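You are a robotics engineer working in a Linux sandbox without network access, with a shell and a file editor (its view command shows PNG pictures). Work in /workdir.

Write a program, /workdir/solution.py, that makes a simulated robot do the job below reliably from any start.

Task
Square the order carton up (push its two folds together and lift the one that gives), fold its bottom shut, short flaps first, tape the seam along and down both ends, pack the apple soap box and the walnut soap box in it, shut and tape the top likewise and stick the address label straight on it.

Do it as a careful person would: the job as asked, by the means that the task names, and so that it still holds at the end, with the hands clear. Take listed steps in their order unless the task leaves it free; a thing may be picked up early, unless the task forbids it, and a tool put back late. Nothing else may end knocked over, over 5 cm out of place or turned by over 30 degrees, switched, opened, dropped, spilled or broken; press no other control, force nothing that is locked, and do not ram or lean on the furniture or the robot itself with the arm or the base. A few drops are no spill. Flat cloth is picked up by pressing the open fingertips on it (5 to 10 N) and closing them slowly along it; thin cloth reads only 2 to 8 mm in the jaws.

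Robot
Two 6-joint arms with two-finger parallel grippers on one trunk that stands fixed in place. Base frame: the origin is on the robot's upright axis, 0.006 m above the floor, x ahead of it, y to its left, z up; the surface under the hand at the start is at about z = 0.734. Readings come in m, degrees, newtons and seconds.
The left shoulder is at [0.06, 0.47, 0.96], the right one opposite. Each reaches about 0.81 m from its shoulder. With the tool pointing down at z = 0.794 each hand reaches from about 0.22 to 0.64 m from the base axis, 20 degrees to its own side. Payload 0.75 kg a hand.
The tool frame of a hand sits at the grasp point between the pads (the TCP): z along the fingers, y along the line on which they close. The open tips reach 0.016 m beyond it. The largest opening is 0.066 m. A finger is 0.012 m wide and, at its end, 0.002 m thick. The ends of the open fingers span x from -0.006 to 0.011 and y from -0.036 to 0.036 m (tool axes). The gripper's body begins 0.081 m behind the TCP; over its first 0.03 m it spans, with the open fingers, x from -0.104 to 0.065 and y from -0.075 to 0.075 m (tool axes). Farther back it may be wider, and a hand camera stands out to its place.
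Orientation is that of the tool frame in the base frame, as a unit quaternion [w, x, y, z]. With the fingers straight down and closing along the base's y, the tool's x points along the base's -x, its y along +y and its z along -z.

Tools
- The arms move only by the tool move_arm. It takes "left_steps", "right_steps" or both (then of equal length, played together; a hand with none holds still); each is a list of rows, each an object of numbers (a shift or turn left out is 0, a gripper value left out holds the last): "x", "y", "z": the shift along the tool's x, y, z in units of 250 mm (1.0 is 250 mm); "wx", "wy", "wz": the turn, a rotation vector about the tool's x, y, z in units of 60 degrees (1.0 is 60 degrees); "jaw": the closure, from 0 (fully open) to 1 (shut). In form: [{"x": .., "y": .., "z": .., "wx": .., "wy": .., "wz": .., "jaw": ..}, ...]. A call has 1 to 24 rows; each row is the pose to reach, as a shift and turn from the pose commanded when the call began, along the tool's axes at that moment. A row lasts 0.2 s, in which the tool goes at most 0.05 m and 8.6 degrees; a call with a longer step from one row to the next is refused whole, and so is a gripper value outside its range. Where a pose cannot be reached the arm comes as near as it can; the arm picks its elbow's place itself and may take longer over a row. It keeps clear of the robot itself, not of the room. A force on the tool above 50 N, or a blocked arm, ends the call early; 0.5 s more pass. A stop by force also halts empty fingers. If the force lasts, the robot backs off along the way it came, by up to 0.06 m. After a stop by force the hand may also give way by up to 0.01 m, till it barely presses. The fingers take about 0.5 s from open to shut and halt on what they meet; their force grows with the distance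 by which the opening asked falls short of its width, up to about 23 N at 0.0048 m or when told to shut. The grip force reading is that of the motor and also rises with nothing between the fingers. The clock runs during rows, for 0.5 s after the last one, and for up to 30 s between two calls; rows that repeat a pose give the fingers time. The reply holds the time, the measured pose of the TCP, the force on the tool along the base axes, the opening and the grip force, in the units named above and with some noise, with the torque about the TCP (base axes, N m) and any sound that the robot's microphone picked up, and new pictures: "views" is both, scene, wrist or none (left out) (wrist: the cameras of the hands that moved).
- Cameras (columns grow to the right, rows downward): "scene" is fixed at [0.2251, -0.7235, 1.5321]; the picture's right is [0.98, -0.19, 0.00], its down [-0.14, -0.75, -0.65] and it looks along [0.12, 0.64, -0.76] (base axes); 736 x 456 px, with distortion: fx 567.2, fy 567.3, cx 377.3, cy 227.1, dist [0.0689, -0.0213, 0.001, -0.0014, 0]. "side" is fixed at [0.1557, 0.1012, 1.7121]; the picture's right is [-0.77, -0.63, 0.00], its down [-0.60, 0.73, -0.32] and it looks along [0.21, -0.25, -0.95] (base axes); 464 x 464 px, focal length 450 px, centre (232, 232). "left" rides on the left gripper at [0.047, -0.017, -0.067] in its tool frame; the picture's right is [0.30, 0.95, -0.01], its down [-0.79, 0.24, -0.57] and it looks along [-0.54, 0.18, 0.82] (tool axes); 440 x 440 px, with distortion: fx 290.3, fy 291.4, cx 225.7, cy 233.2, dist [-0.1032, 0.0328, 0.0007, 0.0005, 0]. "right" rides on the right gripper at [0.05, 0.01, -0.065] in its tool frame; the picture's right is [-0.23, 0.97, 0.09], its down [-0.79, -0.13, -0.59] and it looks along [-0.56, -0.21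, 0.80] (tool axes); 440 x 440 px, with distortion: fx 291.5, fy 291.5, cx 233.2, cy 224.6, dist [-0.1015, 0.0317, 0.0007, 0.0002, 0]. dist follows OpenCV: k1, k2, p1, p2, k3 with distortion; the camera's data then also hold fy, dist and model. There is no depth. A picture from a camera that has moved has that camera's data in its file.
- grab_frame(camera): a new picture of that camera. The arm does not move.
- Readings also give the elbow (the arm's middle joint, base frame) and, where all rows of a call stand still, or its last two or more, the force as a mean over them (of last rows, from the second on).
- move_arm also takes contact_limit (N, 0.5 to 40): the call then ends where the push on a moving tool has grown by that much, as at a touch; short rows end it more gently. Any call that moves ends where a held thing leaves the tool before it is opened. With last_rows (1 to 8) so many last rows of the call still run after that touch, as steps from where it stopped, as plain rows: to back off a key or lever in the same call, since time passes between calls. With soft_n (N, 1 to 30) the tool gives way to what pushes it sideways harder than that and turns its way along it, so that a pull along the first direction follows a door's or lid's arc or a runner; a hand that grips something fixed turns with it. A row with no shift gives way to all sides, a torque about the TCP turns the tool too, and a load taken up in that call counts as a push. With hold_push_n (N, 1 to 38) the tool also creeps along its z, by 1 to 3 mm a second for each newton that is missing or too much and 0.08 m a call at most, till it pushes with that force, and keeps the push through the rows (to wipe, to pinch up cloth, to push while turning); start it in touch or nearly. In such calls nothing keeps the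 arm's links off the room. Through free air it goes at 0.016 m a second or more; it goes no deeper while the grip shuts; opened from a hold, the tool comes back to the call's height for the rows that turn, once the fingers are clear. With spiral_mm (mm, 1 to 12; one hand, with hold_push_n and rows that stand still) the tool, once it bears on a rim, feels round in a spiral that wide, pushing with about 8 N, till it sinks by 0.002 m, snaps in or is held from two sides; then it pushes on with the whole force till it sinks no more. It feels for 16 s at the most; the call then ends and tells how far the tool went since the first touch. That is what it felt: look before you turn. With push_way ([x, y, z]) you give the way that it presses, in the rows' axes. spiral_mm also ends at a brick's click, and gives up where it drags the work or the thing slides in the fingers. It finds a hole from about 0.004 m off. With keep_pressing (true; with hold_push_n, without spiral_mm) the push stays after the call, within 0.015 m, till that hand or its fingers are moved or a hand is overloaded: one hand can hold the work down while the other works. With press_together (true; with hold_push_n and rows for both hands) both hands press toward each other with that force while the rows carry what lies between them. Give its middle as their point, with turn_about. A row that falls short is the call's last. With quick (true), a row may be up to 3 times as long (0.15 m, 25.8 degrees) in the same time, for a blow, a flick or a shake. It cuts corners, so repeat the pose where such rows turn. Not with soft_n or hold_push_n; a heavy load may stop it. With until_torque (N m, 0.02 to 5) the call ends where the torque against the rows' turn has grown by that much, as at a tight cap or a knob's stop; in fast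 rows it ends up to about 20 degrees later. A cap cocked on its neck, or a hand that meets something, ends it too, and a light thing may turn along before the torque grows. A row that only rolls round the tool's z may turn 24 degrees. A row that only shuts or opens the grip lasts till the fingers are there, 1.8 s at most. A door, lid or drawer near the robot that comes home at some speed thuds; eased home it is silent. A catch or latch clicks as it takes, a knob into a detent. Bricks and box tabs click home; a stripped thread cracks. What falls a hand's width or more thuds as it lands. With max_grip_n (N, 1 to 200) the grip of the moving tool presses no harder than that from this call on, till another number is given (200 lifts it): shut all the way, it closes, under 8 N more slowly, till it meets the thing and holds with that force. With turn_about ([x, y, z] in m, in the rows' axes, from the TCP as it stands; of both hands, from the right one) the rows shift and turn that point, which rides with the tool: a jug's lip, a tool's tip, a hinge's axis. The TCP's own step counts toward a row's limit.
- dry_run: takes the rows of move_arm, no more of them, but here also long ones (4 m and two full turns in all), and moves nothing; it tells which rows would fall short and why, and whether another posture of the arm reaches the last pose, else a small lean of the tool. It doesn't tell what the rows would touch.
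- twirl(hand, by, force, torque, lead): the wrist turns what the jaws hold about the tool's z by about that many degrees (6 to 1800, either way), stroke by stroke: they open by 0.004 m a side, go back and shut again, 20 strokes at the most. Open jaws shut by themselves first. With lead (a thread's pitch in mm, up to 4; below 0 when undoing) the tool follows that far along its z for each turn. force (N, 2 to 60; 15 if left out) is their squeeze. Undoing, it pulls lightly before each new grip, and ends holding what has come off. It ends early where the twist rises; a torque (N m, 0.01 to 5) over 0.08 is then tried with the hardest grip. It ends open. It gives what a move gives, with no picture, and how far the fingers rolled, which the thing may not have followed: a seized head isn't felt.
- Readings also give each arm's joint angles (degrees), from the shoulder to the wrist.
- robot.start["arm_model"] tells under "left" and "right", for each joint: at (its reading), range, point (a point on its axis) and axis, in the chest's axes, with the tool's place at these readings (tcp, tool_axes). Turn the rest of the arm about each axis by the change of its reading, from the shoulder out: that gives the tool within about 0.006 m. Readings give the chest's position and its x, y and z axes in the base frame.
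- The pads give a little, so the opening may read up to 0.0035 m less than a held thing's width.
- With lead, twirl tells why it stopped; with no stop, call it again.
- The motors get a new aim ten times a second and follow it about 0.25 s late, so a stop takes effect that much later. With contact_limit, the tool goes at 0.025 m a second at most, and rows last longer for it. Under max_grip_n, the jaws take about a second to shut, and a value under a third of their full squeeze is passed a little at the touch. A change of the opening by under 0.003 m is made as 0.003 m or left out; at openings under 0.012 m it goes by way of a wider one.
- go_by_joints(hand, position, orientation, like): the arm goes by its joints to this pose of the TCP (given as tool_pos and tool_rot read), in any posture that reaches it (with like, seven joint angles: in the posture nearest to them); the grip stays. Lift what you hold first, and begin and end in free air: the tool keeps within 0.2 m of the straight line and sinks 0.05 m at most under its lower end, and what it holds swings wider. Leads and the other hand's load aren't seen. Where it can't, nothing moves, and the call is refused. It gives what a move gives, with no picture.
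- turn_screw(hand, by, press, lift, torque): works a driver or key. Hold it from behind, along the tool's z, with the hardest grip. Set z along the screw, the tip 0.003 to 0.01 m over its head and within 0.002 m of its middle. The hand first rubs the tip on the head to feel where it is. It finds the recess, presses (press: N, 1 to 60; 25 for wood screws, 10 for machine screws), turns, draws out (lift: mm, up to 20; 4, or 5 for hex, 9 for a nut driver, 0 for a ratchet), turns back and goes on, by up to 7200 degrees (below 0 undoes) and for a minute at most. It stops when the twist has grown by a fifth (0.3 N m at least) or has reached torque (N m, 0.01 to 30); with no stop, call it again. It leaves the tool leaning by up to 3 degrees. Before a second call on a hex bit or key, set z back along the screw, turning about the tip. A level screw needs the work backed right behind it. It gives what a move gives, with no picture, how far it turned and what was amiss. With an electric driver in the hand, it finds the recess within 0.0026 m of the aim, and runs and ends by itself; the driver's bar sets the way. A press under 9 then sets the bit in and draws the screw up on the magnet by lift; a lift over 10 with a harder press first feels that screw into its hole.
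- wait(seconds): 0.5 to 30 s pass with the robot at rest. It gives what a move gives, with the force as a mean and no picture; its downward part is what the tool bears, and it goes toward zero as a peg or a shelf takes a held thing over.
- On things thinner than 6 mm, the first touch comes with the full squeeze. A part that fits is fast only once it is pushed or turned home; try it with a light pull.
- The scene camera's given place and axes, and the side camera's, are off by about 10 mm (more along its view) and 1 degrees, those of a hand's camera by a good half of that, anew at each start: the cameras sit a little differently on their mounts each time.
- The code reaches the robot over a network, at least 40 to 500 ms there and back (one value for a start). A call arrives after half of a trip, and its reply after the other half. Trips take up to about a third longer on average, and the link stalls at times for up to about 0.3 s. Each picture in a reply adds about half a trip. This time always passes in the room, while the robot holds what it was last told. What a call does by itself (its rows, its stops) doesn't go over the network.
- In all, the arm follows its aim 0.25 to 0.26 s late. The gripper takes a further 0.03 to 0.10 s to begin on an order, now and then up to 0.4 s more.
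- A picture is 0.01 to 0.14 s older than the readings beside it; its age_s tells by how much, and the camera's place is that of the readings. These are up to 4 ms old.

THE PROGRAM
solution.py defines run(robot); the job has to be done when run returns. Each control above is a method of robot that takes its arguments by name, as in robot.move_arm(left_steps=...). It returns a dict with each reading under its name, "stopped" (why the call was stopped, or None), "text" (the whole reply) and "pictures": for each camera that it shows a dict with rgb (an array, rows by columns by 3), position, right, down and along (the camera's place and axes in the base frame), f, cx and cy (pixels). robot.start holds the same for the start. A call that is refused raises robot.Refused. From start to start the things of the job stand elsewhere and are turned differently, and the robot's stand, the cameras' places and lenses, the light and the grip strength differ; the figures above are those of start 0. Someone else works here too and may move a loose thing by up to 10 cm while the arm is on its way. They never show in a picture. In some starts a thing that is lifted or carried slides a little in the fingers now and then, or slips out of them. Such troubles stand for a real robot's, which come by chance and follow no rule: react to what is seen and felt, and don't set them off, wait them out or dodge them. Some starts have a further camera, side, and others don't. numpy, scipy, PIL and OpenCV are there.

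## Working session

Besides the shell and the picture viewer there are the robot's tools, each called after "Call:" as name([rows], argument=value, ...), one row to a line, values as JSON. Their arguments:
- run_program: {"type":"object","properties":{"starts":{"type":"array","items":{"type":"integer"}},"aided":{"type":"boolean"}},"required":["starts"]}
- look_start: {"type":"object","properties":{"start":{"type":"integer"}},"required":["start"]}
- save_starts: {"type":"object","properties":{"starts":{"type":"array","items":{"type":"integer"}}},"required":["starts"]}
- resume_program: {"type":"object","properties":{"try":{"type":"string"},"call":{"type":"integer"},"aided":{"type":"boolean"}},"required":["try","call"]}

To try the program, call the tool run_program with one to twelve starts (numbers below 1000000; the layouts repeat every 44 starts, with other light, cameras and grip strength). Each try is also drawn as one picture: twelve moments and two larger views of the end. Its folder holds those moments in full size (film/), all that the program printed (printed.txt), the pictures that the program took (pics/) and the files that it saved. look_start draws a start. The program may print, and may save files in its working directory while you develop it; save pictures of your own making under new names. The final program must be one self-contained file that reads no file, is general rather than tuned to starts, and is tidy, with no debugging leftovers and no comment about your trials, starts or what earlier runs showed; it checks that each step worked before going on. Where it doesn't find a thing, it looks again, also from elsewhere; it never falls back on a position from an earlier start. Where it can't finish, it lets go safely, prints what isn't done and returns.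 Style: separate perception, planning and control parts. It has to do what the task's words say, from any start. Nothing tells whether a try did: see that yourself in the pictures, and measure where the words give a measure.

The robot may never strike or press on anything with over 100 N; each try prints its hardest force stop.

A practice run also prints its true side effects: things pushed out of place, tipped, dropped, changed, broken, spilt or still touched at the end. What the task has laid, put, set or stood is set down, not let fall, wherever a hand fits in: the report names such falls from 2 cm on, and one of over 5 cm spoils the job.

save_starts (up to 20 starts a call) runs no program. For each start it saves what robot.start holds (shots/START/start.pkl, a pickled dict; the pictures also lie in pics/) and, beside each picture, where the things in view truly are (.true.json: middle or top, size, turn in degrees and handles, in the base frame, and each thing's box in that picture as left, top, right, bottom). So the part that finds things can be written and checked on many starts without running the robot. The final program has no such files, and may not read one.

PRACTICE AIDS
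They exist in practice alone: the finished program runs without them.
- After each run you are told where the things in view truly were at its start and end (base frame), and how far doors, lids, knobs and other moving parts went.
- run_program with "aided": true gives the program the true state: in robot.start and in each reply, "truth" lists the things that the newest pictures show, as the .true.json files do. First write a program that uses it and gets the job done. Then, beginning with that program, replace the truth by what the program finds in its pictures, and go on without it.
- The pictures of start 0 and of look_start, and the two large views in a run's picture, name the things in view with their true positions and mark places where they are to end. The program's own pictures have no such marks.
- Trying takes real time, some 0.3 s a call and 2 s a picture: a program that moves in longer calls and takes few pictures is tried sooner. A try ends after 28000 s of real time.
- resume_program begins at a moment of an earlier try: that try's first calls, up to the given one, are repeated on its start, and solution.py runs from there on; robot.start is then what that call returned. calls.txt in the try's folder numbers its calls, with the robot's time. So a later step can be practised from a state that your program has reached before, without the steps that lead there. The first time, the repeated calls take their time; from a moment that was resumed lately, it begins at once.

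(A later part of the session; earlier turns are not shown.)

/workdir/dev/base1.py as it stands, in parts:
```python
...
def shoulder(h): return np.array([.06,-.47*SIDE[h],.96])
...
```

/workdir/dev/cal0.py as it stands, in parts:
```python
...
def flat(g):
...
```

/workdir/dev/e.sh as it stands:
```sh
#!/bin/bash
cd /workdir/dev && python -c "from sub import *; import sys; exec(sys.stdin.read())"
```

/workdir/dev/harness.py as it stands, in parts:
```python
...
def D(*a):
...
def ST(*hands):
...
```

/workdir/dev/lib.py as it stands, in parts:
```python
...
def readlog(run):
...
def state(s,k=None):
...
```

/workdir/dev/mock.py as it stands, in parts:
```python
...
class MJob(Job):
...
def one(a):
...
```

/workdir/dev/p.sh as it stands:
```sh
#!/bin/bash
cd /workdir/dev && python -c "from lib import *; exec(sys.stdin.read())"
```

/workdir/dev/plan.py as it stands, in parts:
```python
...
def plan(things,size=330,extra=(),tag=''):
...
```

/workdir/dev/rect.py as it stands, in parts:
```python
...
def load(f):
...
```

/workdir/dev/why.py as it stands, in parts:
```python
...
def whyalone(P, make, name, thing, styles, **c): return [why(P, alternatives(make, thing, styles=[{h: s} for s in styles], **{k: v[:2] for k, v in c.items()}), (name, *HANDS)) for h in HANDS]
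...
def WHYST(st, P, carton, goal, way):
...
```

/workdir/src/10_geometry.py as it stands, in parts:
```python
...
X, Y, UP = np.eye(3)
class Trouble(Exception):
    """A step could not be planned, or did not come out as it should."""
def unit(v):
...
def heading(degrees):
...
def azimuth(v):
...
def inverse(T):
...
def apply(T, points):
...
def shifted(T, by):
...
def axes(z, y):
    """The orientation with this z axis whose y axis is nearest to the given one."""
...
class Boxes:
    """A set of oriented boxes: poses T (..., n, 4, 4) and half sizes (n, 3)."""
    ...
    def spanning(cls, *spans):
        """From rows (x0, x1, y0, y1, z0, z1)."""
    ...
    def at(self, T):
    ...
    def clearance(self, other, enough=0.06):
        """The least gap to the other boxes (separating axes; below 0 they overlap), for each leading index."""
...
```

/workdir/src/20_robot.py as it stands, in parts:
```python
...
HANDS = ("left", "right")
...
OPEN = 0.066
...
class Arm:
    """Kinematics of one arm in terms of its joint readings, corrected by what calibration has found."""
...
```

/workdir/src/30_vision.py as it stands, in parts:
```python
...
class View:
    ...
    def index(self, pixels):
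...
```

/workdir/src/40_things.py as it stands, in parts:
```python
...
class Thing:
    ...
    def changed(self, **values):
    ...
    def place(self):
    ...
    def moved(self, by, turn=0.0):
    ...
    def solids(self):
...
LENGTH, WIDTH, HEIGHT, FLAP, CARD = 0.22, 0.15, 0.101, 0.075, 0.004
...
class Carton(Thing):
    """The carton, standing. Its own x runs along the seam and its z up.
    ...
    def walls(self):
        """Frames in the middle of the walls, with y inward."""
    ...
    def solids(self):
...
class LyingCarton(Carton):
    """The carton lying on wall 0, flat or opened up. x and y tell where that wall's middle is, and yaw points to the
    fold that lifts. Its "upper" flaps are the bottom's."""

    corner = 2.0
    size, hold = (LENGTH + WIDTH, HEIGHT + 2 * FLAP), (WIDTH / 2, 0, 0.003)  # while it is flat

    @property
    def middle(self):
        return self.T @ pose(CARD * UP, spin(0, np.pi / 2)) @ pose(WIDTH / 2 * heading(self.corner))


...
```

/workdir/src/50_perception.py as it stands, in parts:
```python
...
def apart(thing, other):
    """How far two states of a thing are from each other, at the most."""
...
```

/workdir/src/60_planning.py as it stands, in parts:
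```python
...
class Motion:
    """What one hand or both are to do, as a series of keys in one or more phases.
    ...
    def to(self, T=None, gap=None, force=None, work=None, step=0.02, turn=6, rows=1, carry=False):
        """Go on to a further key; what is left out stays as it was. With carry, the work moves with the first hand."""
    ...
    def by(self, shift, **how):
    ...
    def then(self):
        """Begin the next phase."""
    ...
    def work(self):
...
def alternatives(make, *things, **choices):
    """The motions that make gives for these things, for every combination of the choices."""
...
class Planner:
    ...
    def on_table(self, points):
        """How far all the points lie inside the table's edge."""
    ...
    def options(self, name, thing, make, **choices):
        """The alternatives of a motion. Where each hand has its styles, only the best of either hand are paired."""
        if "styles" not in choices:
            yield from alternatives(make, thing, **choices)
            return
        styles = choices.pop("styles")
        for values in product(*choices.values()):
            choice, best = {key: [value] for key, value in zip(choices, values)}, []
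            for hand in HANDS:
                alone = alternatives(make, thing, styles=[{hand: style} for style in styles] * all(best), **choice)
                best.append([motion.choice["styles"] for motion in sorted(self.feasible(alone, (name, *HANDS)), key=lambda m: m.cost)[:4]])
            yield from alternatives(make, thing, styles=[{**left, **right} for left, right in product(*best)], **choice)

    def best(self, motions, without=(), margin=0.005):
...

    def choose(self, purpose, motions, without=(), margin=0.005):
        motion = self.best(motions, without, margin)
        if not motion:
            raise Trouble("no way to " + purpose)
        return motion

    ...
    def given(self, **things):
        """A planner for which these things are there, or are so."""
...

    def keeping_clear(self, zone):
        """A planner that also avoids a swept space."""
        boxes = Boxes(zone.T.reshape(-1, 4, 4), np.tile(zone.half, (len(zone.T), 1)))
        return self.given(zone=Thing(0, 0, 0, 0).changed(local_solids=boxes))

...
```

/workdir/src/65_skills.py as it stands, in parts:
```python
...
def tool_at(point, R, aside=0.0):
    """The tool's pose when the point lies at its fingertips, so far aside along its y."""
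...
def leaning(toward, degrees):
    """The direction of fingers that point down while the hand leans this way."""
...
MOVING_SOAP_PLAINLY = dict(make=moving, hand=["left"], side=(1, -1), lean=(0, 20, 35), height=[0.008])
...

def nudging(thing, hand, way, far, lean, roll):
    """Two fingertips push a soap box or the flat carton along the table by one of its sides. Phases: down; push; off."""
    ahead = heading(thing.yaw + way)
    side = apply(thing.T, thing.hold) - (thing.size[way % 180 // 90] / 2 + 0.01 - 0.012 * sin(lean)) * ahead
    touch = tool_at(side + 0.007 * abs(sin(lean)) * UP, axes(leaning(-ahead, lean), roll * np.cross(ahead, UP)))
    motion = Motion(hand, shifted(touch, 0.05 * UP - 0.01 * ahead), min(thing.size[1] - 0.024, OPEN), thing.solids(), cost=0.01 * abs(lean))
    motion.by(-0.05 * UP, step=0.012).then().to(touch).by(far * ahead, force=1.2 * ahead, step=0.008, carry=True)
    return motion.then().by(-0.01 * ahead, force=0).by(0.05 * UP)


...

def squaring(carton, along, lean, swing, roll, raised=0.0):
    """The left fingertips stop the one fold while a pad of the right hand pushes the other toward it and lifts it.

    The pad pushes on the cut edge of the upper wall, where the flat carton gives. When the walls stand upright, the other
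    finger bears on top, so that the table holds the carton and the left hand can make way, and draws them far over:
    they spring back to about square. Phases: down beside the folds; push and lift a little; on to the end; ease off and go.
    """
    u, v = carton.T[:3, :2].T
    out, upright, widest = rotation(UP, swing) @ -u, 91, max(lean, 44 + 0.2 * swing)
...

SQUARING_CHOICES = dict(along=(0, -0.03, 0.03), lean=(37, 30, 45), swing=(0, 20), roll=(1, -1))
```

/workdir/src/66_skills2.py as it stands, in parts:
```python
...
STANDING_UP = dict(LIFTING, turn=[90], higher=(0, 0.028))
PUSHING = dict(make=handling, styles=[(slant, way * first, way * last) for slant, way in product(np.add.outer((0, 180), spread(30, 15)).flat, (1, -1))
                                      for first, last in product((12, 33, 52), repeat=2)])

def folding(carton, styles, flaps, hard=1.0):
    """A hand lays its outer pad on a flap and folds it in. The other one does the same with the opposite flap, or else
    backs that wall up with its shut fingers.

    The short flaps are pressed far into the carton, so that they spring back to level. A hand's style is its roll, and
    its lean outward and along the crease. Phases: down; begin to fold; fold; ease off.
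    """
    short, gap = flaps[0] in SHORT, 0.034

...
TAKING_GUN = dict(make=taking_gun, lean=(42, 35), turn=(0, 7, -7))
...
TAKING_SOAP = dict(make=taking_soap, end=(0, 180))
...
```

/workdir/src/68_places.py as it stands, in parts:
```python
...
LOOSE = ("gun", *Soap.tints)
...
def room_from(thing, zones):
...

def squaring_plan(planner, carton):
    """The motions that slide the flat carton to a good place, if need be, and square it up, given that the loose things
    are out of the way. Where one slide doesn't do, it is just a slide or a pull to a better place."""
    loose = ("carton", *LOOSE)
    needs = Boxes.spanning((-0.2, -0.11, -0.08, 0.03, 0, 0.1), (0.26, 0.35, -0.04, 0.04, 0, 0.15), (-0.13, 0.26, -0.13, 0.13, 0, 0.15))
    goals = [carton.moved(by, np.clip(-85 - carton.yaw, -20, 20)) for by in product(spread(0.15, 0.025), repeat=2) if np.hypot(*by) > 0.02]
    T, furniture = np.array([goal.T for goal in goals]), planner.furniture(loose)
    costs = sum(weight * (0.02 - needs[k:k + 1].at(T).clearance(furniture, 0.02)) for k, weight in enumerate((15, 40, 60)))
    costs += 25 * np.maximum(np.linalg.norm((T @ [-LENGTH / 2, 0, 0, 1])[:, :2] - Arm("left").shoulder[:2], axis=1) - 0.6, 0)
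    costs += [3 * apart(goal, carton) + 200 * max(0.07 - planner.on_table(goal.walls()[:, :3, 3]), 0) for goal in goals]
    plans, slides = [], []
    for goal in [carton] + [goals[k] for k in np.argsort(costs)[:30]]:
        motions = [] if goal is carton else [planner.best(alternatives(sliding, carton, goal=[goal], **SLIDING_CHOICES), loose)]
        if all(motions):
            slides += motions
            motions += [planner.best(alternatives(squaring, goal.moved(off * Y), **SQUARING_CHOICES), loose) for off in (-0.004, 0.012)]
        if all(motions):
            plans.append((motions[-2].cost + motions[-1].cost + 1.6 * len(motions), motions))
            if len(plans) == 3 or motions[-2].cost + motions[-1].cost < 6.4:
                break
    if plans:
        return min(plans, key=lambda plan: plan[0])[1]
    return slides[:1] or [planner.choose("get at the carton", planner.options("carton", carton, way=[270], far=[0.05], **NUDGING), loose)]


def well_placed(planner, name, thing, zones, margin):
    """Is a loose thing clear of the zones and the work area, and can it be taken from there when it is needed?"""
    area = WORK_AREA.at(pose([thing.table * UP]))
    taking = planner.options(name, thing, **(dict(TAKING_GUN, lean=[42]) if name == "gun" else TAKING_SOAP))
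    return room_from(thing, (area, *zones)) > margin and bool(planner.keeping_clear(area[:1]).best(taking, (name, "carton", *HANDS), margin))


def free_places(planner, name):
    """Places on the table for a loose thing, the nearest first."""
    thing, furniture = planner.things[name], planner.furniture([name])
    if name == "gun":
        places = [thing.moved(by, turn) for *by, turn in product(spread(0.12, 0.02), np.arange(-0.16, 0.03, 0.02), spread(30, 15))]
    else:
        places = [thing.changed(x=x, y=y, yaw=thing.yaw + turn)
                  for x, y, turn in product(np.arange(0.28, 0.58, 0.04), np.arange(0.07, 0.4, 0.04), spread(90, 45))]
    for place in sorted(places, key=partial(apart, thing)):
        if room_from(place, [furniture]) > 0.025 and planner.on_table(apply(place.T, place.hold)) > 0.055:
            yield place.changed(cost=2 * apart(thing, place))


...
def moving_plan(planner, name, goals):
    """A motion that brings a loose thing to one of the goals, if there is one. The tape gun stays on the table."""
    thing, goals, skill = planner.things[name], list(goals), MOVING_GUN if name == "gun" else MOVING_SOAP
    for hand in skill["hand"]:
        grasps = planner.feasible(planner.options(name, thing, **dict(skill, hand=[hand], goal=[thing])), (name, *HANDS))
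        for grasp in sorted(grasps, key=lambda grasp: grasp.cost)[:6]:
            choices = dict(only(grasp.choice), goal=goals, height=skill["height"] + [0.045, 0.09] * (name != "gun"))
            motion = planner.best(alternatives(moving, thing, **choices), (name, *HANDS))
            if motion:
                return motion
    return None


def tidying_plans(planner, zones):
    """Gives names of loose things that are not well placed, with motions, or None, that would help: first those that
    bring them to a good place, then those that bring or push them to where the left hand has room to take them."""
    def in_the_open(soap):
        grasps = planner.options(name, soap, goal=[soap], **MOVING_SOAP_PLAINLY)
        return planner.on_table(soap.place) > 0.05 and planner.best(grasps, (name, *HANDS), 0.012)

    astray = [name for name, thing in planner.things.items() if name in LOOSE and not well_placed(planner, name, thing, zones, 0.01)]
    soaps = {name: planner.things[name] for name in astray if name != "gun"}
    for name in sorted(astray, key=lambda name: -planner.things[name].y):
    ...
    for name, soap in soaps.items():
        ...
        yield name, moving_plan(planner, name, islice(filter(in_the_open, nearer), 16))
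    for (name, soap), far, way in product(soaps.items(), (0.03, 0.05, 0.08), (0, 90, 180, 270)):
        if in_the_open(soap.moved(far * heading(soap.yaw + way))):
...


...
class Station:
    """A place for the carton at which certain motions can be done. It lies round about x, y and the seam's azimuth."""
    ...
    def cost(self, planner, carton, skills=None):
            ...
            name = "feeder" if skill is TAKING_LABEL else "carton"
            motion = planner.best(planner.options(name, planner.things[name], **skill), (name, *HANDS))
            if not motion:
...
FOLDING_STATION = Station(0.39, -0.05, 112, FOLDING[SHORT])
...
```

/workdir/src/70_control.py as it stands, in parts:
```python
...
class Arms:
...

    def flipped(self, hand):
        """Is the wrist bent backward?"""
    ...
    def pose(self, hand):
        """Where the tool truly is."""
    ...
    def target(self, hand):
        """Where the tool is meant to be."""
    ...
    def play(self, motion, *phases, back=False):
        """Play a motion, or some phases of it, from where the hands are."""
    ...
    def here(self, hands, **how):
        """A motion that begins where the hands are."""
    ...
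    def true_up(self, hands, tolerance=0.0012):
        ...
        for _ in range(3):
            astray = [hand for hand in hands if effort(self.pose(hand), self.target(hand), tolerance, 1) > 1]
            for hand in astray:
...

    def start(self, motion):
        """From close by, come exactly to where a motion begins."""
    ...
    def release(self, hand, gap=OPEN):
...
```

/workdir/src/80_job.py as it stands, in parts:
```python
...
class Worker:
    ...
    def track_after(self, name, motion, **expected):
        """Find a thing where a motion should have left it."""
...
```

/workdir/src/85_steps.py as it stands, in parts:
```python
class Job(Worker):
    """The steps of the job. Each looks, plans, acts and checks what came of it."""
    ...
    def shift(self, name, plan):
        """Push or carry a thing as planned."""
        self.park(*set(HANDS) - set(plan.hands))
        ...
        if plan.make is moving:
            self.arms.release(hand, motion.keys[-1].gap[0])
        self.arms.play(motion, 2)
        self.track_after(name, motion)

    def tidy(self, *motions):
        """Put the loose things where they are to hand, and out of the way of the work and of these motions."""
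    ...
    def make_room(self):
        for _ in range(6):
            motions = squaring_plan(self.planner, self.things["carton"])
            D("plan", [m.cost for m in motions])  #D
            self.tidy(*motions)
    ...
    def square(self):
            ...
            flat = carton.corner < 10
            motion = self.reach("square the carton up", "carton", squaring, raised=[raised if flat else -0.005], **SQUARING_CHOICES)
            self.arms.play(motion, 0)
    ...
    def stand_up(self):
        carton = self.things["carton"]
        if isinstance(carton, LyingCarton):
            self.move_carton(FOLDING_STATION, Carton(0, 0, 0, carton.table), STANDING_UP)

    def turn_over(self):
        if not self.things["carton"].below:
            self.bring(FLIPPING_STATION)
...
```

```bash
cd /workdir && dev/p.sh <<'EOF'
o=[]
for e in readlog('085_start2'):
    if 'cam' not in e: continue
    t={x['name']:np.array(x['centre']) for x in e['truth']}
    a,b=t['order carton'],t['order carton right wall']; u=unit((b-a)*[1,1,0]); p=np.array(e['read']['right_tool_pos'])
    o.append('(%.0f %.0f y%.0f Fz%.0f)'%((p-a)@u*1e3,(p-a)@np.cross(UP,u)*1e3,azimuth(u),e['read']['right_wrist_force'][2]))
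    if len(o)==5: print(*o); o=[]
EOF
```

```text
Traceback (most recent call last):
  File "<string>", line 1, in <module>
    from lib import *; exec(sys.stdin.read())
                       ~~~~^^^^^^^^^^^^^^^^^^
  File "<string>", line 4, in <module>
KeyError: 'centre'
```

```bash
cd /workdir && dev/p.sh <<'EOF'
o=[]
for e in readlog('085_start2'):
    if 'cam' not in e: continue
    t={x['name']:np.array(x.get('centre')) for x in e['truth']}
    a,b=t['order carton'],t['order carton right wall']; u=unit((b-a)*[1,1,0]); p=np.array(e['read']['right_tool_pos'])
    o.append('(%.0f %.0f y%.0f Fz%.0f)'%((p-a)@u*1e3,(p-a)@np.cross(UP,u)*1e3,azimuth(u),e['read']['right_wrist_force'][2]))
    if len(o)==5: print(*o); o=[]
EOF
```

```text
(131 19 y-83 Fz20) (138 13 y-89 Fz5) (133 15 y-84 Fz18) (132 13 y-82 Fz15) (137 15 y-82 Fz11)
(148 18 y-82 Fz16) (151 13 y-86 Fz6) (150 15 y-83 Fz18) (150 14 y-84 Fz17) (149 14 y-83 Fz10)
(156 13 y-83 Fz16) (159 9 y-88 Fz6) (158 9 y-86 Fz20) (158 9 y-86 Fz16) (158 8 y-86 Fz9)
(169 6 y-86 Fz20) (172 2 y-90 Fz6) (172 2 y-88 Fz19) (169 2 y-89 Fz19) (171 2 y-89 Fz14)
(172 21 y-88 Fz11) (180 11 y-92 Fz2) (178 12 y-86 Fz9) (174 11 y-89 Fz8) (181 14 y-88 Fz6)
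```

```bash
cd /workdir && cp -r src /tmp/src_before_drag && dev/e.sh <<'EOF'
cut(65,'def nudging(thing','def squaring(','''def dragging(thing, styles, goal):
    """Shut fingertips press on the flat carton, or on a soap box, and draw it along the table to the goal.

    A hand's style tells how far toward its own end it presses and how far aside, its lean toward the shoulder, and its
    roll. Phases: down; draw; off.
    """
    touch, cost = [], goal.cost
    for hand, (part, aside, lean, roll) in styles.items():
        spot = apply(thing.T, (thing.hold[0] - Arm(hand).sign * part * thing.size[0] / 2, aside, thing.size[2]))
        toward = unit((Arm(hand).shoulder - spot) * [1, 1, 0])
        touch.append(tool_at(spot, axes(leaning(toward, lean), roll * toward)))
        cost += 0.005 * abs(lean) + 2 * abs(aside) + 2 * thing.size[0] * (1 - part)
    there = goal.T @ inverse(thing.T) @ touch
    motion = Motion(styles, shifted(touch, 0.04 * UP), 0, thing.solids(), cost=cost).by(-0.03 * UP, step=0.012).then()
    motion.to(touch, step=0.005).to(force=2 * unit((there - touch)[:, :3, 3] + 1e-9) - 8 * UP, rows=4)
    return motion.to(there, step=0.008, turn=2, carry=True).then().to(force=0, rows=5).by(0.05 * UP)


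DRAGGING_CARTON = dict(make=dragging, styles=list(product((0.85, 0.4, 0), (0, -0.09, 0.09), (10, 30, 48), (1, -1))))
DRAGGING_SOAP = dict(make=dragging, styles=[{hand: (0, 0, *style)} for hand, *style in product(HANDS, (-25, 0, 25, 48), (1, -1))])


''')
sub(40,'size, hold = (LENGTH + WIDTH, HEIGHT + 2 * FLAP), (WIDTH / 2, 0, 0.003)','size, hold = (LENGTH + WIDTH, HEIGHT + 2 * FLAP, 0.011), (WIDTH / 2, 0, 0)')
sub(60,'''        if "styles" not in choices:''','''        if isinstance(choices.get("styles", [{}])[0], dict):''')
sub(60,'''    def keeping_clear(self, zone):''','''    def without(self, *names):
        other = copy.copy(self)
        other.things = {name: thing for name, thing in self.things.items() if name not in names}
        return other

    def keeping_clear(self, zone):''')
sub(60,'''    def choose(self, purpose''','''    def best_on(self, name, thing, margin=0.005, **skill):
        """The best motion on a thing, if there is one, given that a hand that isn't needed is out of the way."""
        return self.best(self.options(name, thing, **skill), (name, *HANDS), margin)

    def choose(self, purpose''')
cut(68,'def squaring_plan(','def well_placed','''def squaring_plan(planner, carton):
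    """The motions that drag the flat carton to a good place, if need be, and square it up there. Where one drag doesn't
    do, it is just a drag toward such a place."""
    def drag(goal):
        return planner.best_on("carton", carton, goal=[goal], **DRAGGING_CARTON)

    needs = Boxes.spanning((-0.2, -0.11, -0.08, 0.03, 0, 0.1), (0.26, 0.35, -0.04, 0.04, 0, 0.15), (-0.13, 0.26, -0.13, 0.13, 0, 0.15))
    goals = [carton.changed(x=x, y=y, yaw=yaw) for x, y, yaw in product(np.arange(0.3, 0.5, 0.02), np.arange(-0.22, 0.05, 0.02), (-88, -80))]
    T, furniture = np.array([goal.T for goal in goals]), planner.furniture(["carton"])
    costs = sum(weight * (0.02 - needs[k:k + 1].at(T).clearance(furniture, 0.02)) for k, weight in enumerate((15, 40, 60)))
    costs += 25 * np.maximum(np.linalg.norm((T @ [-LENGTH / 2, 0, 0, 1])[:, :2] - Arm("left").shoulder[:2], axis=1) - 0.6, 0)
    costs += [3 * apart(goal, carton) + 200 * max(0.07 - planner.on_table(goal.walls()[:, :3, 3]), 0) for goal in goals]
    plans, good = [], []
    for goal in [carton] * int(carton.yaw > -98) + [goals[k] for k in np.argsort(costs)[:40]]:
        motions = [planner.best_on("carton", goal.moved(off * Y), **SQUARING) for off in (-0.004, 0.012)]
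        if all(motions) and goal is not carton:
            good.append(goal)
            motions.insert(0, drag(goal))
        if all(motions):
            plans.append((motions[-2].cost + motions[-1].cost + 1.6 * len(motions), motions))
        if len(plans) == 3 or len(good) == 12 or all(motions) and motions[-2].cost + motions[-1].cost < 6.4:
            break
    if plans:
        return min(plans, key=lambda plan: plan[0])[1]
    for part, goal in product((0.5, 0.25), good[:4]):
        motion = drag(carton.moved(part * (goal.place - carton.place), part * (goal.yaw - carton.yaw)))
        if motion:
            return [motion]
    raise Trouble("no place to square the carton up")


''')
sub(65,'SQUARING_CHOICES = dict(along','SQUARING = dict(make=squaring, along')
sub(85,'"carton", squaring, raised=[raised if flat else -0.005], **SQUARING_CHOICES)','"carton", raised=[raised if flat else -0.005], **SQUARING)')
sub(85,'squaring_plan(self.planner, self','squaring_plan(self.planner.without(*LOOSE), self')
cut(68,'    taking = planner.options(name, thing','def free_places','''    taking = dict(TAKING_GUN, lean=[42]) if name == "gun" else TAKING_SOAP
    return room_from(thing, (area, *zones)) > margin and bool(planner.keeping_clear(area[:1]).best_on(name, thing, margin, **taking))


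''')
cut(68,'        grasps = planner.options(name, soap, goal=[soap]','    astray = [','''        return planner.on_table(soap.place) > 0.05 and planner.best_on(name, soap, 0.012, goal=[soap], **MOVING_SOAP_PLAINLY)

''')
cut(68,'    for (name, soap), far, way in product','def flipped(','''    for (name, soap), far in product(soaps.items(), (0.03, 0.06, 0.1, 0.15)):
        goals = list(filter(in_the_open, (soap.moved(far * heading(way)) for way in range(0, 360, 20))))
        yield name, planner.best_on(name, soap, goal=goals, **DRAGGING_SOAP)


''')
sub(68,'then those that bring or push them','then those that bring or drag them')
sub(68,'motion = planner.best(planner.options(name, planner.things[name], **skill), (name, *HANDS))','motion = planner.best_on(name, planner.things[name], **skill)')
sub(68,'motion = planner.best(alternatives(moving, thing, **choices), (name, *HANDS))','motion = planner.best_on(name, thing, make=moving, **choices)')
sub(70,'''    def start(self, motion):''','''    def catch_up(self, hands):
        """Aim as much farther on as the table's drag has held the hands back."""
        wanted = np.array([self.target(hand) for hand in hands])
        for _ in range(2):
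            self.play(self.here(hands).by((wanted - [self.pose(hand) for hand in hands])[:, :3, 3] * [1, 1, 0], step=0.008))

    def start(self, motion):''')
sub(85,'''            self.arms.release(hand, motion.keys[-1].gap[0])
''','''            self.arms.release(hand, motion.keys[-1].gap[0])
        else:
            self.arms.catch_up(plan.hands)
            ST(*plan.hands)  #D
''')
sub(85,'"""Push or carry a thing as planned."""','"""Drag or carry a thing as planned."""')
EOF
./build.sh 99; cat dev/mock_more.py; cd dev; time G='astray \[.[a-z]' python mock.py 0 4 2>&1 | cut -c1-200
```

```text
2700 solution.py
Arms.pose=Arms.target
def _grip(s,hand,force=200):
    s.follow({hand: [(s.goal[hand], 0.0, s.force[hand])] * 6}); return .022 if force==200 and hand=='right' else .053 if force<20 else .001
MJob.holds=lambda *a:True
MJob.notice_changes=lambda s:False
lib.with_flaps_found=lambda c,f,v:c
lib.follow=lambda t,v,wide:t
MJob.measure_gun=lambda s:s.look_at("left", apply(s.held.changed(tool=s.arms.pose("right")).T, Gun.roll), (0.25,0.34),0.15, unit(-seam_of(s.things["carton"])[1] - 0.75 * s.held.changed(tool=s.arms.pose("right")).T[:3, 2] - 0.7 * UP))
MJob.views=[]
lib.STEP=[0]
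def _packed(s,name): s.look_at("left", s.things["carton"].place, (0.3, 0.36), 0.04); return True
MJob.packed=_packed
def _ml(s,bend):
    T = s.arms.load["left"].at(s.arms.pose("left")).T[0]; s.look_at("right", T[:3, 3], (0.2, 0.3), 0.15, unit(-T[:3, 2] - UP))
MJob.measure_label=_ml
lib.convincing=lambda *a:True
 0 8s cpu29 TROUBLE 1 no place to square the carton up
 1 118s cpu9 
 2 112s cpu10 
 3 9s cpu17 TROUBLE 1 no place to square the carton up
 4 91s cpu99 TROUBLE 3 no place to work on the carton
 5 8s cpu12 TROUBLE 1 no place to square the carton up
 6 137s cpu9 
 7 8s cpu23 TROUBLE 1 no place to square the carton up
 8 8s cpu13 TROUBLE 1 no place to square the carton up
 9 8s cpu17 TROUBLE 1 no place to square the carton up
10 8s cpu19 TROUBLE 1 no place to square the carton up
11 123s cpu20 
12 132s cpu9 
13 135s cpu10 
14 8s cpu10 TROUBLE 1 no place to square the carton up
15 8s cpu10 TROUBLE 1 no place to square the carton up
16 134s cpu10 
17 130s cpu9 
18 8s cpu25 TROUBLE 1 no place to square the carton up
19 8s cpu16 TROUBLE 1 no place to square the carton up
20 8s cpu14 TROUBLE 1 no place to square the carton up
21 131s cpu10 
22 117s cpu8 
23 135s cpu10 
24 133s cpu10 
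25 130s cpu9 
26 8s cpu14 TROUBLE 1 no place to square the carton up
27 139s cpu8 
28 115s cpu9 
29 8s cpu12 TROUBLE 1 no place to square the carton up
30 8s cpu12 TROUBLE 1 no place to square the carton up
31 149s cpu9 
32 8s cpu11 TROUBLE 1 no place to square the carton up
33 123s cpu9 
34 8s cpu12 TROUBLE 1 no place to square the carton up
35 8s cpu16 TROUBLE 1 no place to square the carton up
36 8s cpu12 TROUBLE 1 no place to square the carton up
37 136s cpu10 
38 110s cpu9 
39 131s cpu10 
real	4m56.436s
user	9m43.621s
sys	0m0.409s
```

```bash
cd /workdir && cat dev/why.py | head -40; dev/p.sh <<'EOF'
j=state(3); P=j.planner.without(*LOOSE); c=j.things['carton']
print(c.x,c.y,c.yaw)
print(whyalone(P,dragging,'carton',c,DRAGGING_CARTON['styles'],goal=[c.moved((0,.03))]))
EOF
```

```text
from collections import Counter
PARTS = 'motor rail d405 bracket cam'.split()
def why1(P, m, without=(), margin=0.005):
    if not np.isfinite(P.postures(m)):
        for k, h in enumerate(m.hands):
            qs = [P.arms.models[h].backward(m.series('T')[:, k], f) for f in (0, 1)]; q = max(qs, key=lambda q: (headroom(q) > 3).sum()); r = headroom(q); i = r.argmin()
            if r[i] <= 3: return h[0] + (' reach' if not np.isfinite(q[i]).all() or q[i, 2] < .48 else ' j%d' % np.minimum(q[i] - LIMITS[:, 0], LIMITS[:, 1] - q[i]).argmin()) + ' p%d' % m.keys[i].phase
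        return 'jump'
    obs = {n: t.solids() for n, t in P.things.items() if n not in without}; obs.update(stand=STAND, room=ROOM_WALLS, around=m.around); g = m.gaps(); W = []
    for k, h in enumerate(m.hands):
        ld = m.load.get(h, P.arms.load[h]); l0 = Boxes() if len(m.keys[0].work.half) else ld; whole, body = (P.arms.models[h].boxes(m.q[k], g[:, k], t, ld if t else l0) for t in (1, 0)); W.append(whole)
        for n, o, b, mg in [(n, o, whole, margin) for n, o in obs.items()] + [('table', Boxes.spanning((0, 1, -1.2, 1, 0.5, P.things["carton"].table)), body, margin), ('work', m.work(), body, 0)] + [(o, P.arms.boxes(o), body, margin) for o in HANDS if o not in (*m.hands, *without)]:
            c = b.clearance(o)
            if c.min() < mg:
                j = np.argmin([b[i:i + 1].clearance(o).min() for i in range(len(b.half))]); nf = 8 if b is whole else 4
                return '%s %s-%s p%d' % (h[0], (PARTS + ['finger'] * nf + ['load'] * len((ld if b is whole else l0).half) + ['upper'] * 2 + ['fore'] * 3 + ['wrist'])[j], n, m.keys[c.argmin()].phase)
    if len(W) == 2 and W[0].clearance(W[1]).min() - .005 < margin: return 'arms p%d' % m.keys[W[0].clearance(W[1]).argmin()].phase
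    for n, o in obs.items():
        c = m.work().clearance(o, .03)
        if c.min() < min(.008, c[0] - .002): return 'work-%s p%d' % (n, m.keys[c.argmin()].phase)
    return 'ok'
def why(P, motions, without=(), margin=0.005): return Counter(why1(P, m, without, margin) for m in motions).most_common(30)
_choose = Planner.choose
def choose(s, purpose, motions, without=(), margin=0.005):
    motions = list(motions)
    try: return _choose(s, purpose, motions, without, margin)
    except Trouble: D('WHY', purpose, str(why(s, motions[::len(motions) // 150 + 1], without, margin)[:5])); raise
Planner.choose = choose
_options = Planner.options
def whyalone(P, make, name, thing, styles, **c): return [why(P, alternatives(make, thing, styles=[{h: s} for s in styles], **{k: v[:2] for k, v in c.items()}), (name, *HANDS)) for h in HANDS]
def options(s, name, thing, make, **c):
    L = list(_options(s, name, thing, make, **c))
    if not L and 'styles' in c and sys._getframe(1).f_code.co_name == 'reach': D('WHY alone', str([w[:4] for w in whyalone(s, make, name, thing, **c)]))
    return L
Planner.options = options
def WHYST(st, P, carton, goal, way):
    if not os.environ.get('WHY'): return '-'
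    for c, sk in [(goal, s) for s in st.skills] + [(carton, dict(way, goal=[goal]))]:
        if st.cost(P, c, [sk]) == np.inf:
            n = 'feeder' if sk is TAKING_LABEL else 'carton'; P = P.given(carton=c); c = P.things[n]; sk = dict(sk); make = sk.pop('make'); L = list(_options(P, n, c, make, **sk))
0.403 -0.085 -82.0
[[('l reach p0', 46), ('ok', 3), ('l j1 p1', 2), ('l reach p1', 2), ('l d405-stand p1', 1)], [('ok', 41), ('r d405-stand p1', 4), ('r j3 p0', 4), ('r reach p1', 2), ('r j3 p1', 2), ('r cam-stand p2', 1)]]
```

```bash
cd /workdir && dev/e.sh <<'EOF'
sub(65,'thing.hold[0] - Arm(hand).sign * part','thing.hold[0] + Arm(hand).sign * part')
EOF
./build.sh 99; cd dev; time G='astray \[.[a-z]' python mock.py 0 4 0 3 4 5 7 8 9 10 14 15 18 19 20 26 29 30 32 34 35 36 2>&1 | cut -c1-200
```

```text
2700 solution.py
 0 158s cpu66 TROUBLE 3 no place to work on the carton
 3 128s cpu12 
 4 150s cpu13 
 5 172s cpu11 
 7 149s cpu11 
 8 129s cpu9 
 9 144s cpu12 
10 170s cpu13 
14 163s cpu12 
15 175s cpu11 
18 167s cpu19 
19 170s cpu12 
20 166s cpu11 
26 165s cpu12 
29 150s cpu10 
30 175s cpu12 
32 156s cpu9 
34 161s cpu11 
35 154s cpu12 
36 156s cpu10 
real	2m27.195s
user	4m44.989s
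sys	0m0.688s
```

```bash
cd /workdir && WHY=1 dev/p.sh <<'EOF' 2>&1 | cut -c1-220 | awk 'NR<12 || NR%25==0'
j=state(0); P=j.planner; c=j.things['carton']
print({n:(round(t.x,2),round(t.y,2),round(t.yaw)) for n,t in j.things.items()})
try: j.stand_up()
except Trouble as e: print(e)
EOF
```

```text
{'carton': (np.float64(0.4), np.float64(-0.27), -88), 'leaflet': (np.float64(0.71), np.float64(-0.23), -89), 'feeder': (0.47, 0.04, -102), 'gun': (np.float64(0.37), np.float64(-0.63), -52), 'apple': (np.float64(0.48), np
no place to work on the carton
```

```bash
cd /workdir && cat dev/plan.py | head -30; cd dev; python mock.py 0 4 0 | cut -c1-1800
```

```text
from lib import *
def plan(things,size=330,extra=(),tag=''):
    im=np.full((size*2//3,size,3),255,np.uint8); sc=size/1.25
    px=lambda P:np.int32(np.c_[(.52-P[:,1])*sc,(.85-P[:,0])*sc]*8)
    cols=dict(carton=(220,170,110),apple=(0,180,0),walnut=(150,0,200),gun=(230,0,0),feeder=(90,90,90),leaflet=(190,190,190),stand=(200,220,255))
    for n,b in [('stand',STAND)]+[(n,t.solids()) for n,t in things.items()]:
        for c in b.corners().reshape(-1,8,3): h=cv2.convexHull(px(c)); cv2.fillConvexPoly(im,h,cols.get(n,(0,0,0)),cv2.LINE_AA,3)
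    for b in extra:
        for c in b.corners().reshape(-1,8,3): cv2.polylines(im,[cv2.convexHull(px(c))],True,(0,0,255),1,cv2.LINE_AA,3)
    for h in HANDS: cv2.circle(im,tuple(px(Arm(h).shoulder[None])[0]),int(.6*sc*8),(0,150,150),1,cv2.LINE_AA,3)
    cv2.rectangle(im,(0,0),(size-1,size*2//3-1),(0,0,0)); cv2.putText(im,str(tag),(3,15),0,.5,(0,0,0)); return im
if __name__=='__main__':
    LL=pickle.load(open('/workdir/dev/layouts.pkl','rb'))
    grid([plan({n:SEARCHES[n][0].changed(**dict(zip(('x','y','yaw','table'),LL[s][n]))) for n in SEARCHES},250,tag=s) for s in range(40)],7)
 0 158s cpu70 plan [2.56 3.54 3.84] | move the walnut [left, -1, 0, 0.008, 10, 0, 0] 2.9 | move the gun [right, -1, 0, 0, 0.002] 1.84 | move the apple [{left: (0, 0, -25, -1)}] 1.53 | move the apple [left, -1, 20, 0.008, -10, 0, 0] 2.04 | astray [] | move the carton [{left: (0.85, -0.09, 30, 1), right: (0.85, 0, 10, 1)}] 2.56 | plan [3.37 3.68] | astray [] | square the carton up [0.0, -0.03, 30, 20, -1] 3.61 | -- wider 0.0 | -- over | TROUBLE 3 no place to work on the carton
```

```bash
cd /workdir && dev/p.sh <<'EOF'
for r in sorted(glob.glob('/workdir/runs/08[02]_start*')):
    r=r.split('/')[-1]; a,b=[pickle.load(open(f'/workdir/runs/{r}/ck_{k}.pkl','rb'))[2].things['carton'] for k in (2,3)]
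    l=[l for l in open(f'/workdir/runs/{r}/dbg.txt') if 'square the carton up {' in l]
    print(r,np.round([a.x,a.y,a.yaw],2),'->',np.round([b.x,b.y,b.yaw,b.corner],2),len(l),l[-1][l[-1].index('along'):].strip().replace("'",""))
j=state(0); P=j.planner.without(*LOOSE,'feeder','leaflet'); c=j.things['carton']
goals=[Carton(x,y,az,c.table) for x,y,az in ((.39,-.05,112),(.39,-.1,104),(.39,-.1,96))]
for yaw in (-100,-90,-80):
    print(yaw,*[''.join('S' if any(P.given(carton=k).best_on('carton',k,goal=[g],**STANDING_UP) for g in goals) else 'p' if P.given(carton=k).best_on('carton',k,goal=[k.changed(x=.39,y=-.1,yaw=-85)],**PUSHING) else '.' for k in (c.changed(x=x,y=y,yaw=yaw) for y in (-.15,-.2,-.25,-.3,-.35))) for x in (.33,.38,.43,.48)])
EOF
```

```text
080_start12 [  0.41  -0.27 -76.6 ] -> [  0.41  -0.26 -77.69  79.77] 2 along: 0, lean: 45, swing: 0, roll: 1} 1.868
080_start19 [  0.39  -0.14 -85.19] -> [  0.4   -0.2  -85.05  87.25] 1 along: 0, lean: 30, swing: 0, roll: 1} 2.279
080_start24 [  0.34  -0.16 -89.21] -> [  0.34  -0.19 -90.19  84.54] 1 along: 0, lean: 37, swing: 0, roll: 1} 2.257
080_start3 [  0.4   -0.1  -85.87] -> [  0.41  -0.17 -86.91  88.44] 1 along: 0, lean: 30, swing: 0, roll: -1} 2.883
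080_start6 [  0.38  -0.13 -97.25] -> [  0.37  -0.19 -96.41  88.3 ] 2 along: 0, lean: 30, swing: 0, roll: -1} 1.667
080_start9 [  0.35  -0.14 -85.24] -> [  0.36  -0.2  -86.38  82.16] 1 along: 0, lean: 30, swing: 0, roll: 1} 2.54
082_start1 [  0.39  -0.27 -81.38] -> [  0.39  -0.29 -81.04  84.67] 1 along: 0, lean: 45, swing: 0, roll: 1} 2.476
082_start10 [  0.37  -0.15 -85.31] -> [  0.37  -0.21 -86.76  86.84] 1 along: 0, lean: 30, swing: 0, roll: -1} 2.627
082_start11 [  0.36  -0.   -84.4 ] -> [  0.37  -0.06 -83.35  89.22] 1 along: 0, lean: 30, swing: 0, roll: -1} 2.784
082_start2 [  0.39  -0.11 -82.95] -> [  0.39  -0.15 -84.03  86.53] 1 along: 0, lean: 30, swing: 0, roll: 1} 2.048
082_start4 [  0.41  -0.12 -84.47] -> [  0.42  -0.18 -85.63  89.02] 1 along: 0, lean: 30, swing: 0, roll: -1} 2.649
082_start7 [  0.35  -0.18 -84.57] -> [  0.35  -0.23 -86.78  88.39] 1 along: 0, lean: 30, swing: 0, roll: 1} 2.458
-100 SSSS. SSS.. SSS.. Sp...
-90 SSSSS SSSS. SSS.. SSS..
-80 SSSSS SSSS. SSSS. SSS..
```

```bash
cd /workdir && dev/e.sh <<'EOF'
cut(68,'def squaring_plan(','def well_placed','''def squaring_places(planner, carton):
    """Places for the flat carton, the most promising first."""
    needs = Boxes.spanning((-0.2, -0.11, -0.08, 0.03, 0, 0.1), (0.26, 0.35, -0.04, 0.04, 0, 0.15), (-0.13, 0.26, -0.13, 0.13, 0, 0.15))
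    goals = [carton.changed(x=x, y=y, yaw=yaw) for x, y, yaw in product(np.arange(0.3, 0.5, 0.02), np.arange(-0.26, 0.05, 0.02), (-87, -78))]
    T, furniture = np.array([goal.T for goal in goals]), planner.furniture(["carton"])
    costs = sum(weight * (0.02 - needs[k:k + 1].at(T).clearance(furniture, 0.02)) for k, weight in enumerate((15, 40, 60)))
    costs += 25 * np.maximum(np.linalg.norm((T @ [-LENGTH / 2, 0, 0, 1])[:, :2] - Arm("left").shoulder[:2], axis=1) - 0.6, 0)
    costs += [3 * apart(goal, carton) + 200 * max(0.07 - planner.on_table(goal.walls()[:, :3, 3]), 0) for goal in goals]
    return [carton] + [goals[k] for k in np.argsort(costs)[:50]]


def can_stand_up(planner, flat):
    """Can the carton be stood up after it has been squared here, which makes it slide some way?"""
    lying = flat.moved(0.065 * flat.T[:3, 0], -2).changed(corner=90)
    goals = [Carton(lying.x, lying.y + far, lying.yaw + 180 + turn, flat.table) for far, turn in ((0, 0), (0.04, 5))]
    return bool(planner.best_on("carton", lying, goal=goals, **STANDING_UP))


def squaring_plan(planner, carton):
    """The motions that drag the flat carton to a good place, if need be, and square it up there. Where one drag doesn't
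    do, it is just a drag toward such a place."""
    def drag(goal):
        return planner.best_on("carton", carton, goal=[goal], **DRAGGING_CARTON)

    plans, good = {}, []
    for goal in squaring_places(planner, carton):
        motions = [planner.best_on("carton", goal.moved(off * Y), **SQUARING) for off in (-0.004, 0.012)]
        if all(motions) and goal is not carton:
            good.append(goal)
            motions.insert(0, drag(goal))
        if all(motions):
            plans[motions[-2].cost + motions[-1].cost + 1.6 * (goal is not carton) + 5 * (not can_stand_up(planner, goal))] = motions
        if len(good) == 16 or min(plans, default=np.inf) < (6.4, 8, 8, 11)[min(len(good), 3)]:
            break
    if plans:
        return plans[min(plans)]
    for part, goal in product((0.5, 0.25), good[:4]):
        motion = drag(carton.moved(part * (goal.place - carton.place), part * (goal.yaw - carton.yaw)))
        if motion:
            return [motion]
    raise Trouble("no place to square the carton up")


''')
sub(85,'D("plan", [m.cost for m in motions])','D("plan", [m.cost for m in motions], motions[-1].keys[0].work.T[0, :2, 3], azimuth(motions[-1].keys[0].work.T[0, :3, 0]))')
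EOF
cat >> dev/mock_more.py <<'EOF'
def _ta(s,name,motion,**e):
    t=Job.track_after(s,name,motion,**e); r=np.random.default_rng(s.s+int(os.environ.get('R',0))*100+int(s.robot.d['clock']))
    if motion.make is squaring: t=t.moved(r.uniform(.02,.075)*t.T[:3,0],r.normal(-1,1)).changed(corner=86)
    else: t=t.moved(r.normal(0,.003,2),r.normal(0,1))
    s.things[name]=t; return t
MJob.track_after=_ta
EOF
./build.sh 99; cd dev; time G='astray \[.[a-z]|plan' python mock.py 0 5 2>&1 | sed 's/plan \[[^]]*\]//g' | cut -c1-200
```

```text
2712 solution.py
 0 248s cpu41  [ 0.4 -0.2] -87.0 |  [ 0.36 -0.2 ] -87.0 |  [ 0.36 -0.2 ] -87.17
 1 149s cpu11  [ 0.39 -0.25] -81.0
 2 146s cpu10  [ 0.39 -0.09] -83.0
 3 169s cpu16  [ 0.4  -0.08] -87.0 |  [ 0.4  -0.08] -86.33
 4 183s cpu15  [ 0.42 -0.1 ] -87.0 |  [ 0.43 -0.1 ] -86.29
 5 202s cpu14  [ 0.36 -0.1 ] -87.0 |  [ 0.36 -0.1 ] -85.92
 6 167s cpu10  [ 0.39 -0.12] -97.0
 7 180s cpu14  [ 0.36 -0.16] -87.0 |  [ 0.36 -0.16] -84.34
 8 160s cpu12  [ 0.44 -0.06] -87.0 |  [ 0.44 -0.07] -87.31
 9 181s cpu16  [ 0.36 -0.14] -87.0 |  [ 0.37 -0.14] -86.29
10 200s cpu15  [ 0.38 -0.14] -78.0 |  [ 0.37 -0.15] -79.35
11 152s cpu12  [0.36 0.01] -84.0
12 104s cpu73  [ 0.42 -0.26] -76.0 | TROUBLE 3 no place to work on the carton
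13 168s cpu10  [ 0.42 -0.01] -93.0
14 196s cpu14  [ 0.36 -0.14] -87.0 |  [ 0.36 -0.14] -84.89
15 175s cpu9  [ 0.42 -0.16] -99.0
16 166s cpu11  [ 0.35 -0.18] -92.0
17 160s cpu9  [ 0.43 -0.16] -93.0
18 166s cpu140  [ 0.36 -0.16] -78.0 |  [ 0.36 -0.16] -87.0 |  [ 0.36 -0.17] -87.33 | TROUBLE 3 no place to work on the carton
19 199s cpu15  [ 0.4  -0.12] -78.0 |  [ 0.4  -0.13] -77.35
20 195s cpu15  [ 0.36 -0.14] -87.0 |  [ 0.36 -0.14] -86.22
21 160s cpu11  [ 0.36 -0.15] -95.0
22 147s cpu10  [ 0.41 -0.06] -82.0
23 173s cpu10  [ 0.41 -0.19] -92.0
24 163s cpu11  [ 0.35 -0.14] -89.0
25 101s cpu147  [ 0.4  -0.09] -78.0 | TROUBLE 3 no place to work on the carton
26 193s cpu13  [ 0.4  -0.08] -78.0 |  [ 0.4  -0.08] -78.0
27 169s cpu11  [ 0.41 -0.13] -91.0
28 144s cpu10  [ 0.39 -0.13] -87.0
29 179s cpu14  [ 0.42 -0.1 ] -87.0 |  [ 0.42 -0.1 ] -87.66
30 202s cpu16  [ 0.42 -0.1 ] -87.0 |  [ 0.41 -0.1 ] -86.98
31 182s cpu10  [ 0.44 -0.23] -76.0
32 186s cpu14  [ 0.38 -0.08] -78.0 |  [ 0.38 -0.09] -77.35
33 147s cpu11  [ 0.38 -0.1 ] -81.0
34 168s cpu11  [ 0.39 -0.14] -105.0
35 192s cpu15  [ 0.36 -0.06] -87.0 |  [ 0.36 -0.07] -86.35
36 84s cpu91  [ 0.47 -0.08] -106.0 | TROUBLE 3 no place to work on the carton
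37 165s cpu10  [ 0.4  -0.06] -81.0
38 143s cpu9  [ 0.42 -0.1 ] -72.0
39 108s cpu124  [ 0.44 -0.16] -74.0 | TROUBLE 3 no place to work on the carton
real	9m7.550s
user	17m2.111s
sys	0m1.086s
```

```bash
cd /workdir && tail -3 dev/why.py | cut -c1-300; WHY=1 dev/p.sh <<'EOF' 2>&1 | cut -c1-420
for s in (12,18,25,36,39):
    j=state(s); P=j.planner; c=j.things['carton']
    print(s,{n[0]:(float(round(t.x,2)),float(round(t.y,2)),round(t.yaw)) for n,t in j.things.items()})
    for g in (Carton(c.x,c.y,c.yaw+180,c.table),Carton(.39,-.08,108,c.table)):
        print('   ',WHYST(Station(0,0,0),P,c,g,STANDING_UP), FOLDING_STATION.cost(P,g))
EOF
```

```text
        if os.environ.get('WHY'): pickle.dump((s, hand, goal, gap), open('/tmp/route.pkl', 'wb'))
        raise
Planner.route = route
12 {'c': (0.43, -0.33, -79), 'l': (0.74, -0.47, -88), 'f': (0.63, 0.04, -81), 'g': (0.45, -0.67, -27), 'a': (0.4, 0.31, 90), 'w': (0.56, 0.27, -139)}
    handling[[('l j1 p0', 56), ('l j1 p3', 40)]] inf
    handling[[('l j1 p0', 96)]] 1.9919884991904406
18 {'c': (0.37, -0.29, -88), 'l': (0.77, -0.26, -84), 'f': (0.49, 0.08, -66), 'g': (0.47, -0.55, -18), 'a': (0.32, 0.35, -156), 'w': (0.44, 0.31, 110)}
    handling[[('r j5 p2', 33), ('r rail-gun p0', 26), ('r d405-gun p4', 18)]] inf
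    handling[[('work-feeder p2', 28), ('work-feeder p3', 28), ('l j1 p0', 24)], [('r rail-gun p0', 40), ('r j5 p2', 20), ('r d405-gun p0', 16)]] 3.4543988474972434
25 {'c': (0.42, -0.2, -82), 'l': (0.73, -0.19, -87), 'f': (0.56, 0.14, -97), 'g': (0.44, -0.52, 8), 'a': (0.32, 0.31, -111), 'w': (0.44, 0.31, 117)}
    handling[[('r rail-gun p0', 29), ('r j5 p2', 28), ('r d405-gun p0', 13)]] inf
    handling[[('r rail-gun p0', 41), ('r j5 p2', 20), ('r d405-gun p0', 13)]] 2.020199938603594
36 {'c': (0.44, -0.2, -105), 'l': (0.83, -0.16, -91), 'f': (0.61, 0.18, -89), 'g': (0.49, -0.46, -11), 'a': (0.36, 0.31, -53), 'w': (0.48, 0.31, 97)}
    handling[[('l reach p0', 40), ('l reach p2', 30), ('l reach p3', 10)], [('r rail-gun p0', 58), ('r d405-gun p0', 20), ('r d405-gun p4', 14)]] inf
    handling[[('r rail-gun p0', 58), ('r d405-gun p0', 18), ('r j5 p2', 8)]] 2.0203351011272987
39 {'c': (0.47, -0.27, -75), 'l': (0.82, -0.26, -87), 'f': (0.6, 0.1, -89), 'g': (0.52, -0.6, 28), 'a': (0.56, 0.35, -77), 'w': (0.44, 0.31, -178)}
    handling[[('r j5 p2', 41), ('r j1 p0', 14), ('r d405-gun p4', 8)]] inf
    handling[[('r j5 p2', 32), ('r rail-gun p0', 16), ('r wrist-gun p0', 12)]] 1.9676894322270757
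```

```bash
cd /workdir && dev/e.sh <<'EOF'
sub(66,'def folding(carton','''def shoving(carton, far, lean, roll):
    """The right fingertips push the lying carton to the left by its end wall. Phases: down; push; off."""
    u, v = carton.T[:3, :2].T
    touch = tool_at(carton.place + (LENGTH / 2 + 0.008) * u + 0.04 * UP, axes(leaning(u, lean), roll * v))
    motion = Motion("right", shifted(touch, 0.04 * (UP + u)), OPEN, carton.solids()).by(-0.04 * UP).then().to(touch, step=0.008)
    return motion.by(-far * u, step=0.008, carry=True).then().by(0.03 * u).by(0.04 * UP)


SHOVING = dict(make=shoving, lean=(35, 45, 55), roll=(1, -1))


def folding(carton''')
cut(68,'def can_stand_up(','def squaring_plan','''def can_stand_up(planner, carton, shift=0.0):
    """Can the carton be stood up when it lies squared, and so much farther to the left?"""
    lying = carton.moved(-shift * carton.T[:3, 0]).changed(corner=carton.corner if carton.corner > 60 else 85)
    goals = [Carton(lying.x, lying.y + far, lying.yaw + 180 + turn, lying.table) for far, turn in ((0, 0), (0.04, 5))]
    return bool(planner.best_on("carton", lying, goal=goals, **STANDING_UP))


def shoving_plan(planner, carton):
    """A motion that brings the lying carton to where it can be stood up, if there is one."""
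    far = next((far for far in np.arange(0.04, 0.22, 0.02) if all(can_stand_up(planner, carton, far - off) for off in (0, 0.02))), 0.06)
    return planner.best_on("carton", carton, far=[far], **SHOVING)


''')
sub(68,'''            plans[motions[-2].cost + motions[-1].cost + 1.6 * (goal is not carton) + 5 * (not can_stand_up(planner, goal))] = motions
''','''            afterward = next((cost for cost, shift in ((0, -0.06), (0.8, 0), (1.5, 0.06)) if can_stand_up(planner, goal.moved(0 * X, -3), shift)), 6)
            plans[motions[-2].cost + motions[-1].cost + 1.6 * (goal is not carton) + afterward] = motions
''')
sub(85,'''        if isinstance(carton, LyingCarton):
''','''        if isinstance(carton, LyingCarton):
            plan = None if can_stand_up(self.planner, carton) else shoving_plan(self.planner, carton)
            if plan:
                self.shift("carton", plan)
''')
sub(85,'"""Drag or carry a thing as planned."""','"""Push, drag or carry a thing as planned."""')
EOF
./build.sh 99; cd dev; time G='astray \[.[a-z]|move the carton \[0\.' python mock.py 0 5 2>&1 | cut -c1-150 | awk '{printf "%s;", $0} END {print ""}'
```

```text
2733 solution.py
 0 236s cpu45 ; 1 149s cpu11 ; 2 146s cpu13 ; 3 169s cpu18 ; 4 183s cpu18 ; 5 202s cpu16 ; 6 167s cpu11 ; 7 180s cpu16 ; 8 160s cpu15 ; 9 181s cpu18 ;10 200s cpu17 ;11 152s cpu14 ;12 182s cpu15 ;13 168s cpu13 ;14 196s cpu17 ;15 175s cpu11 ;16 166s cpu14 ;17 160s cpu11 ;18 243s cpu35 ;19 199s cpu17 ;20 195s cpu17 ;21 160s cpu14 ;22 147s cpu12 ;23 173s cpu13 ;24 163s cpu14 ;25 183s cpu18 ;26 193s cpu17 ;27 169s cpu14 ;28 144s cpu14 ;29 179s cpu18 ;30 202s cpu21 ;31 182s cpu13 ;32 186s cpu17 ;33 147s cpu13 ;34 168s cpu13 ;35 192s cpu18 ;36 185s cpu18 ;37 165s cpu13 ;38 143s cpu12 ;39 182s cpu16 ;
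real	5m29.773s
user	10m43.303s
sys	0m1.161s
```

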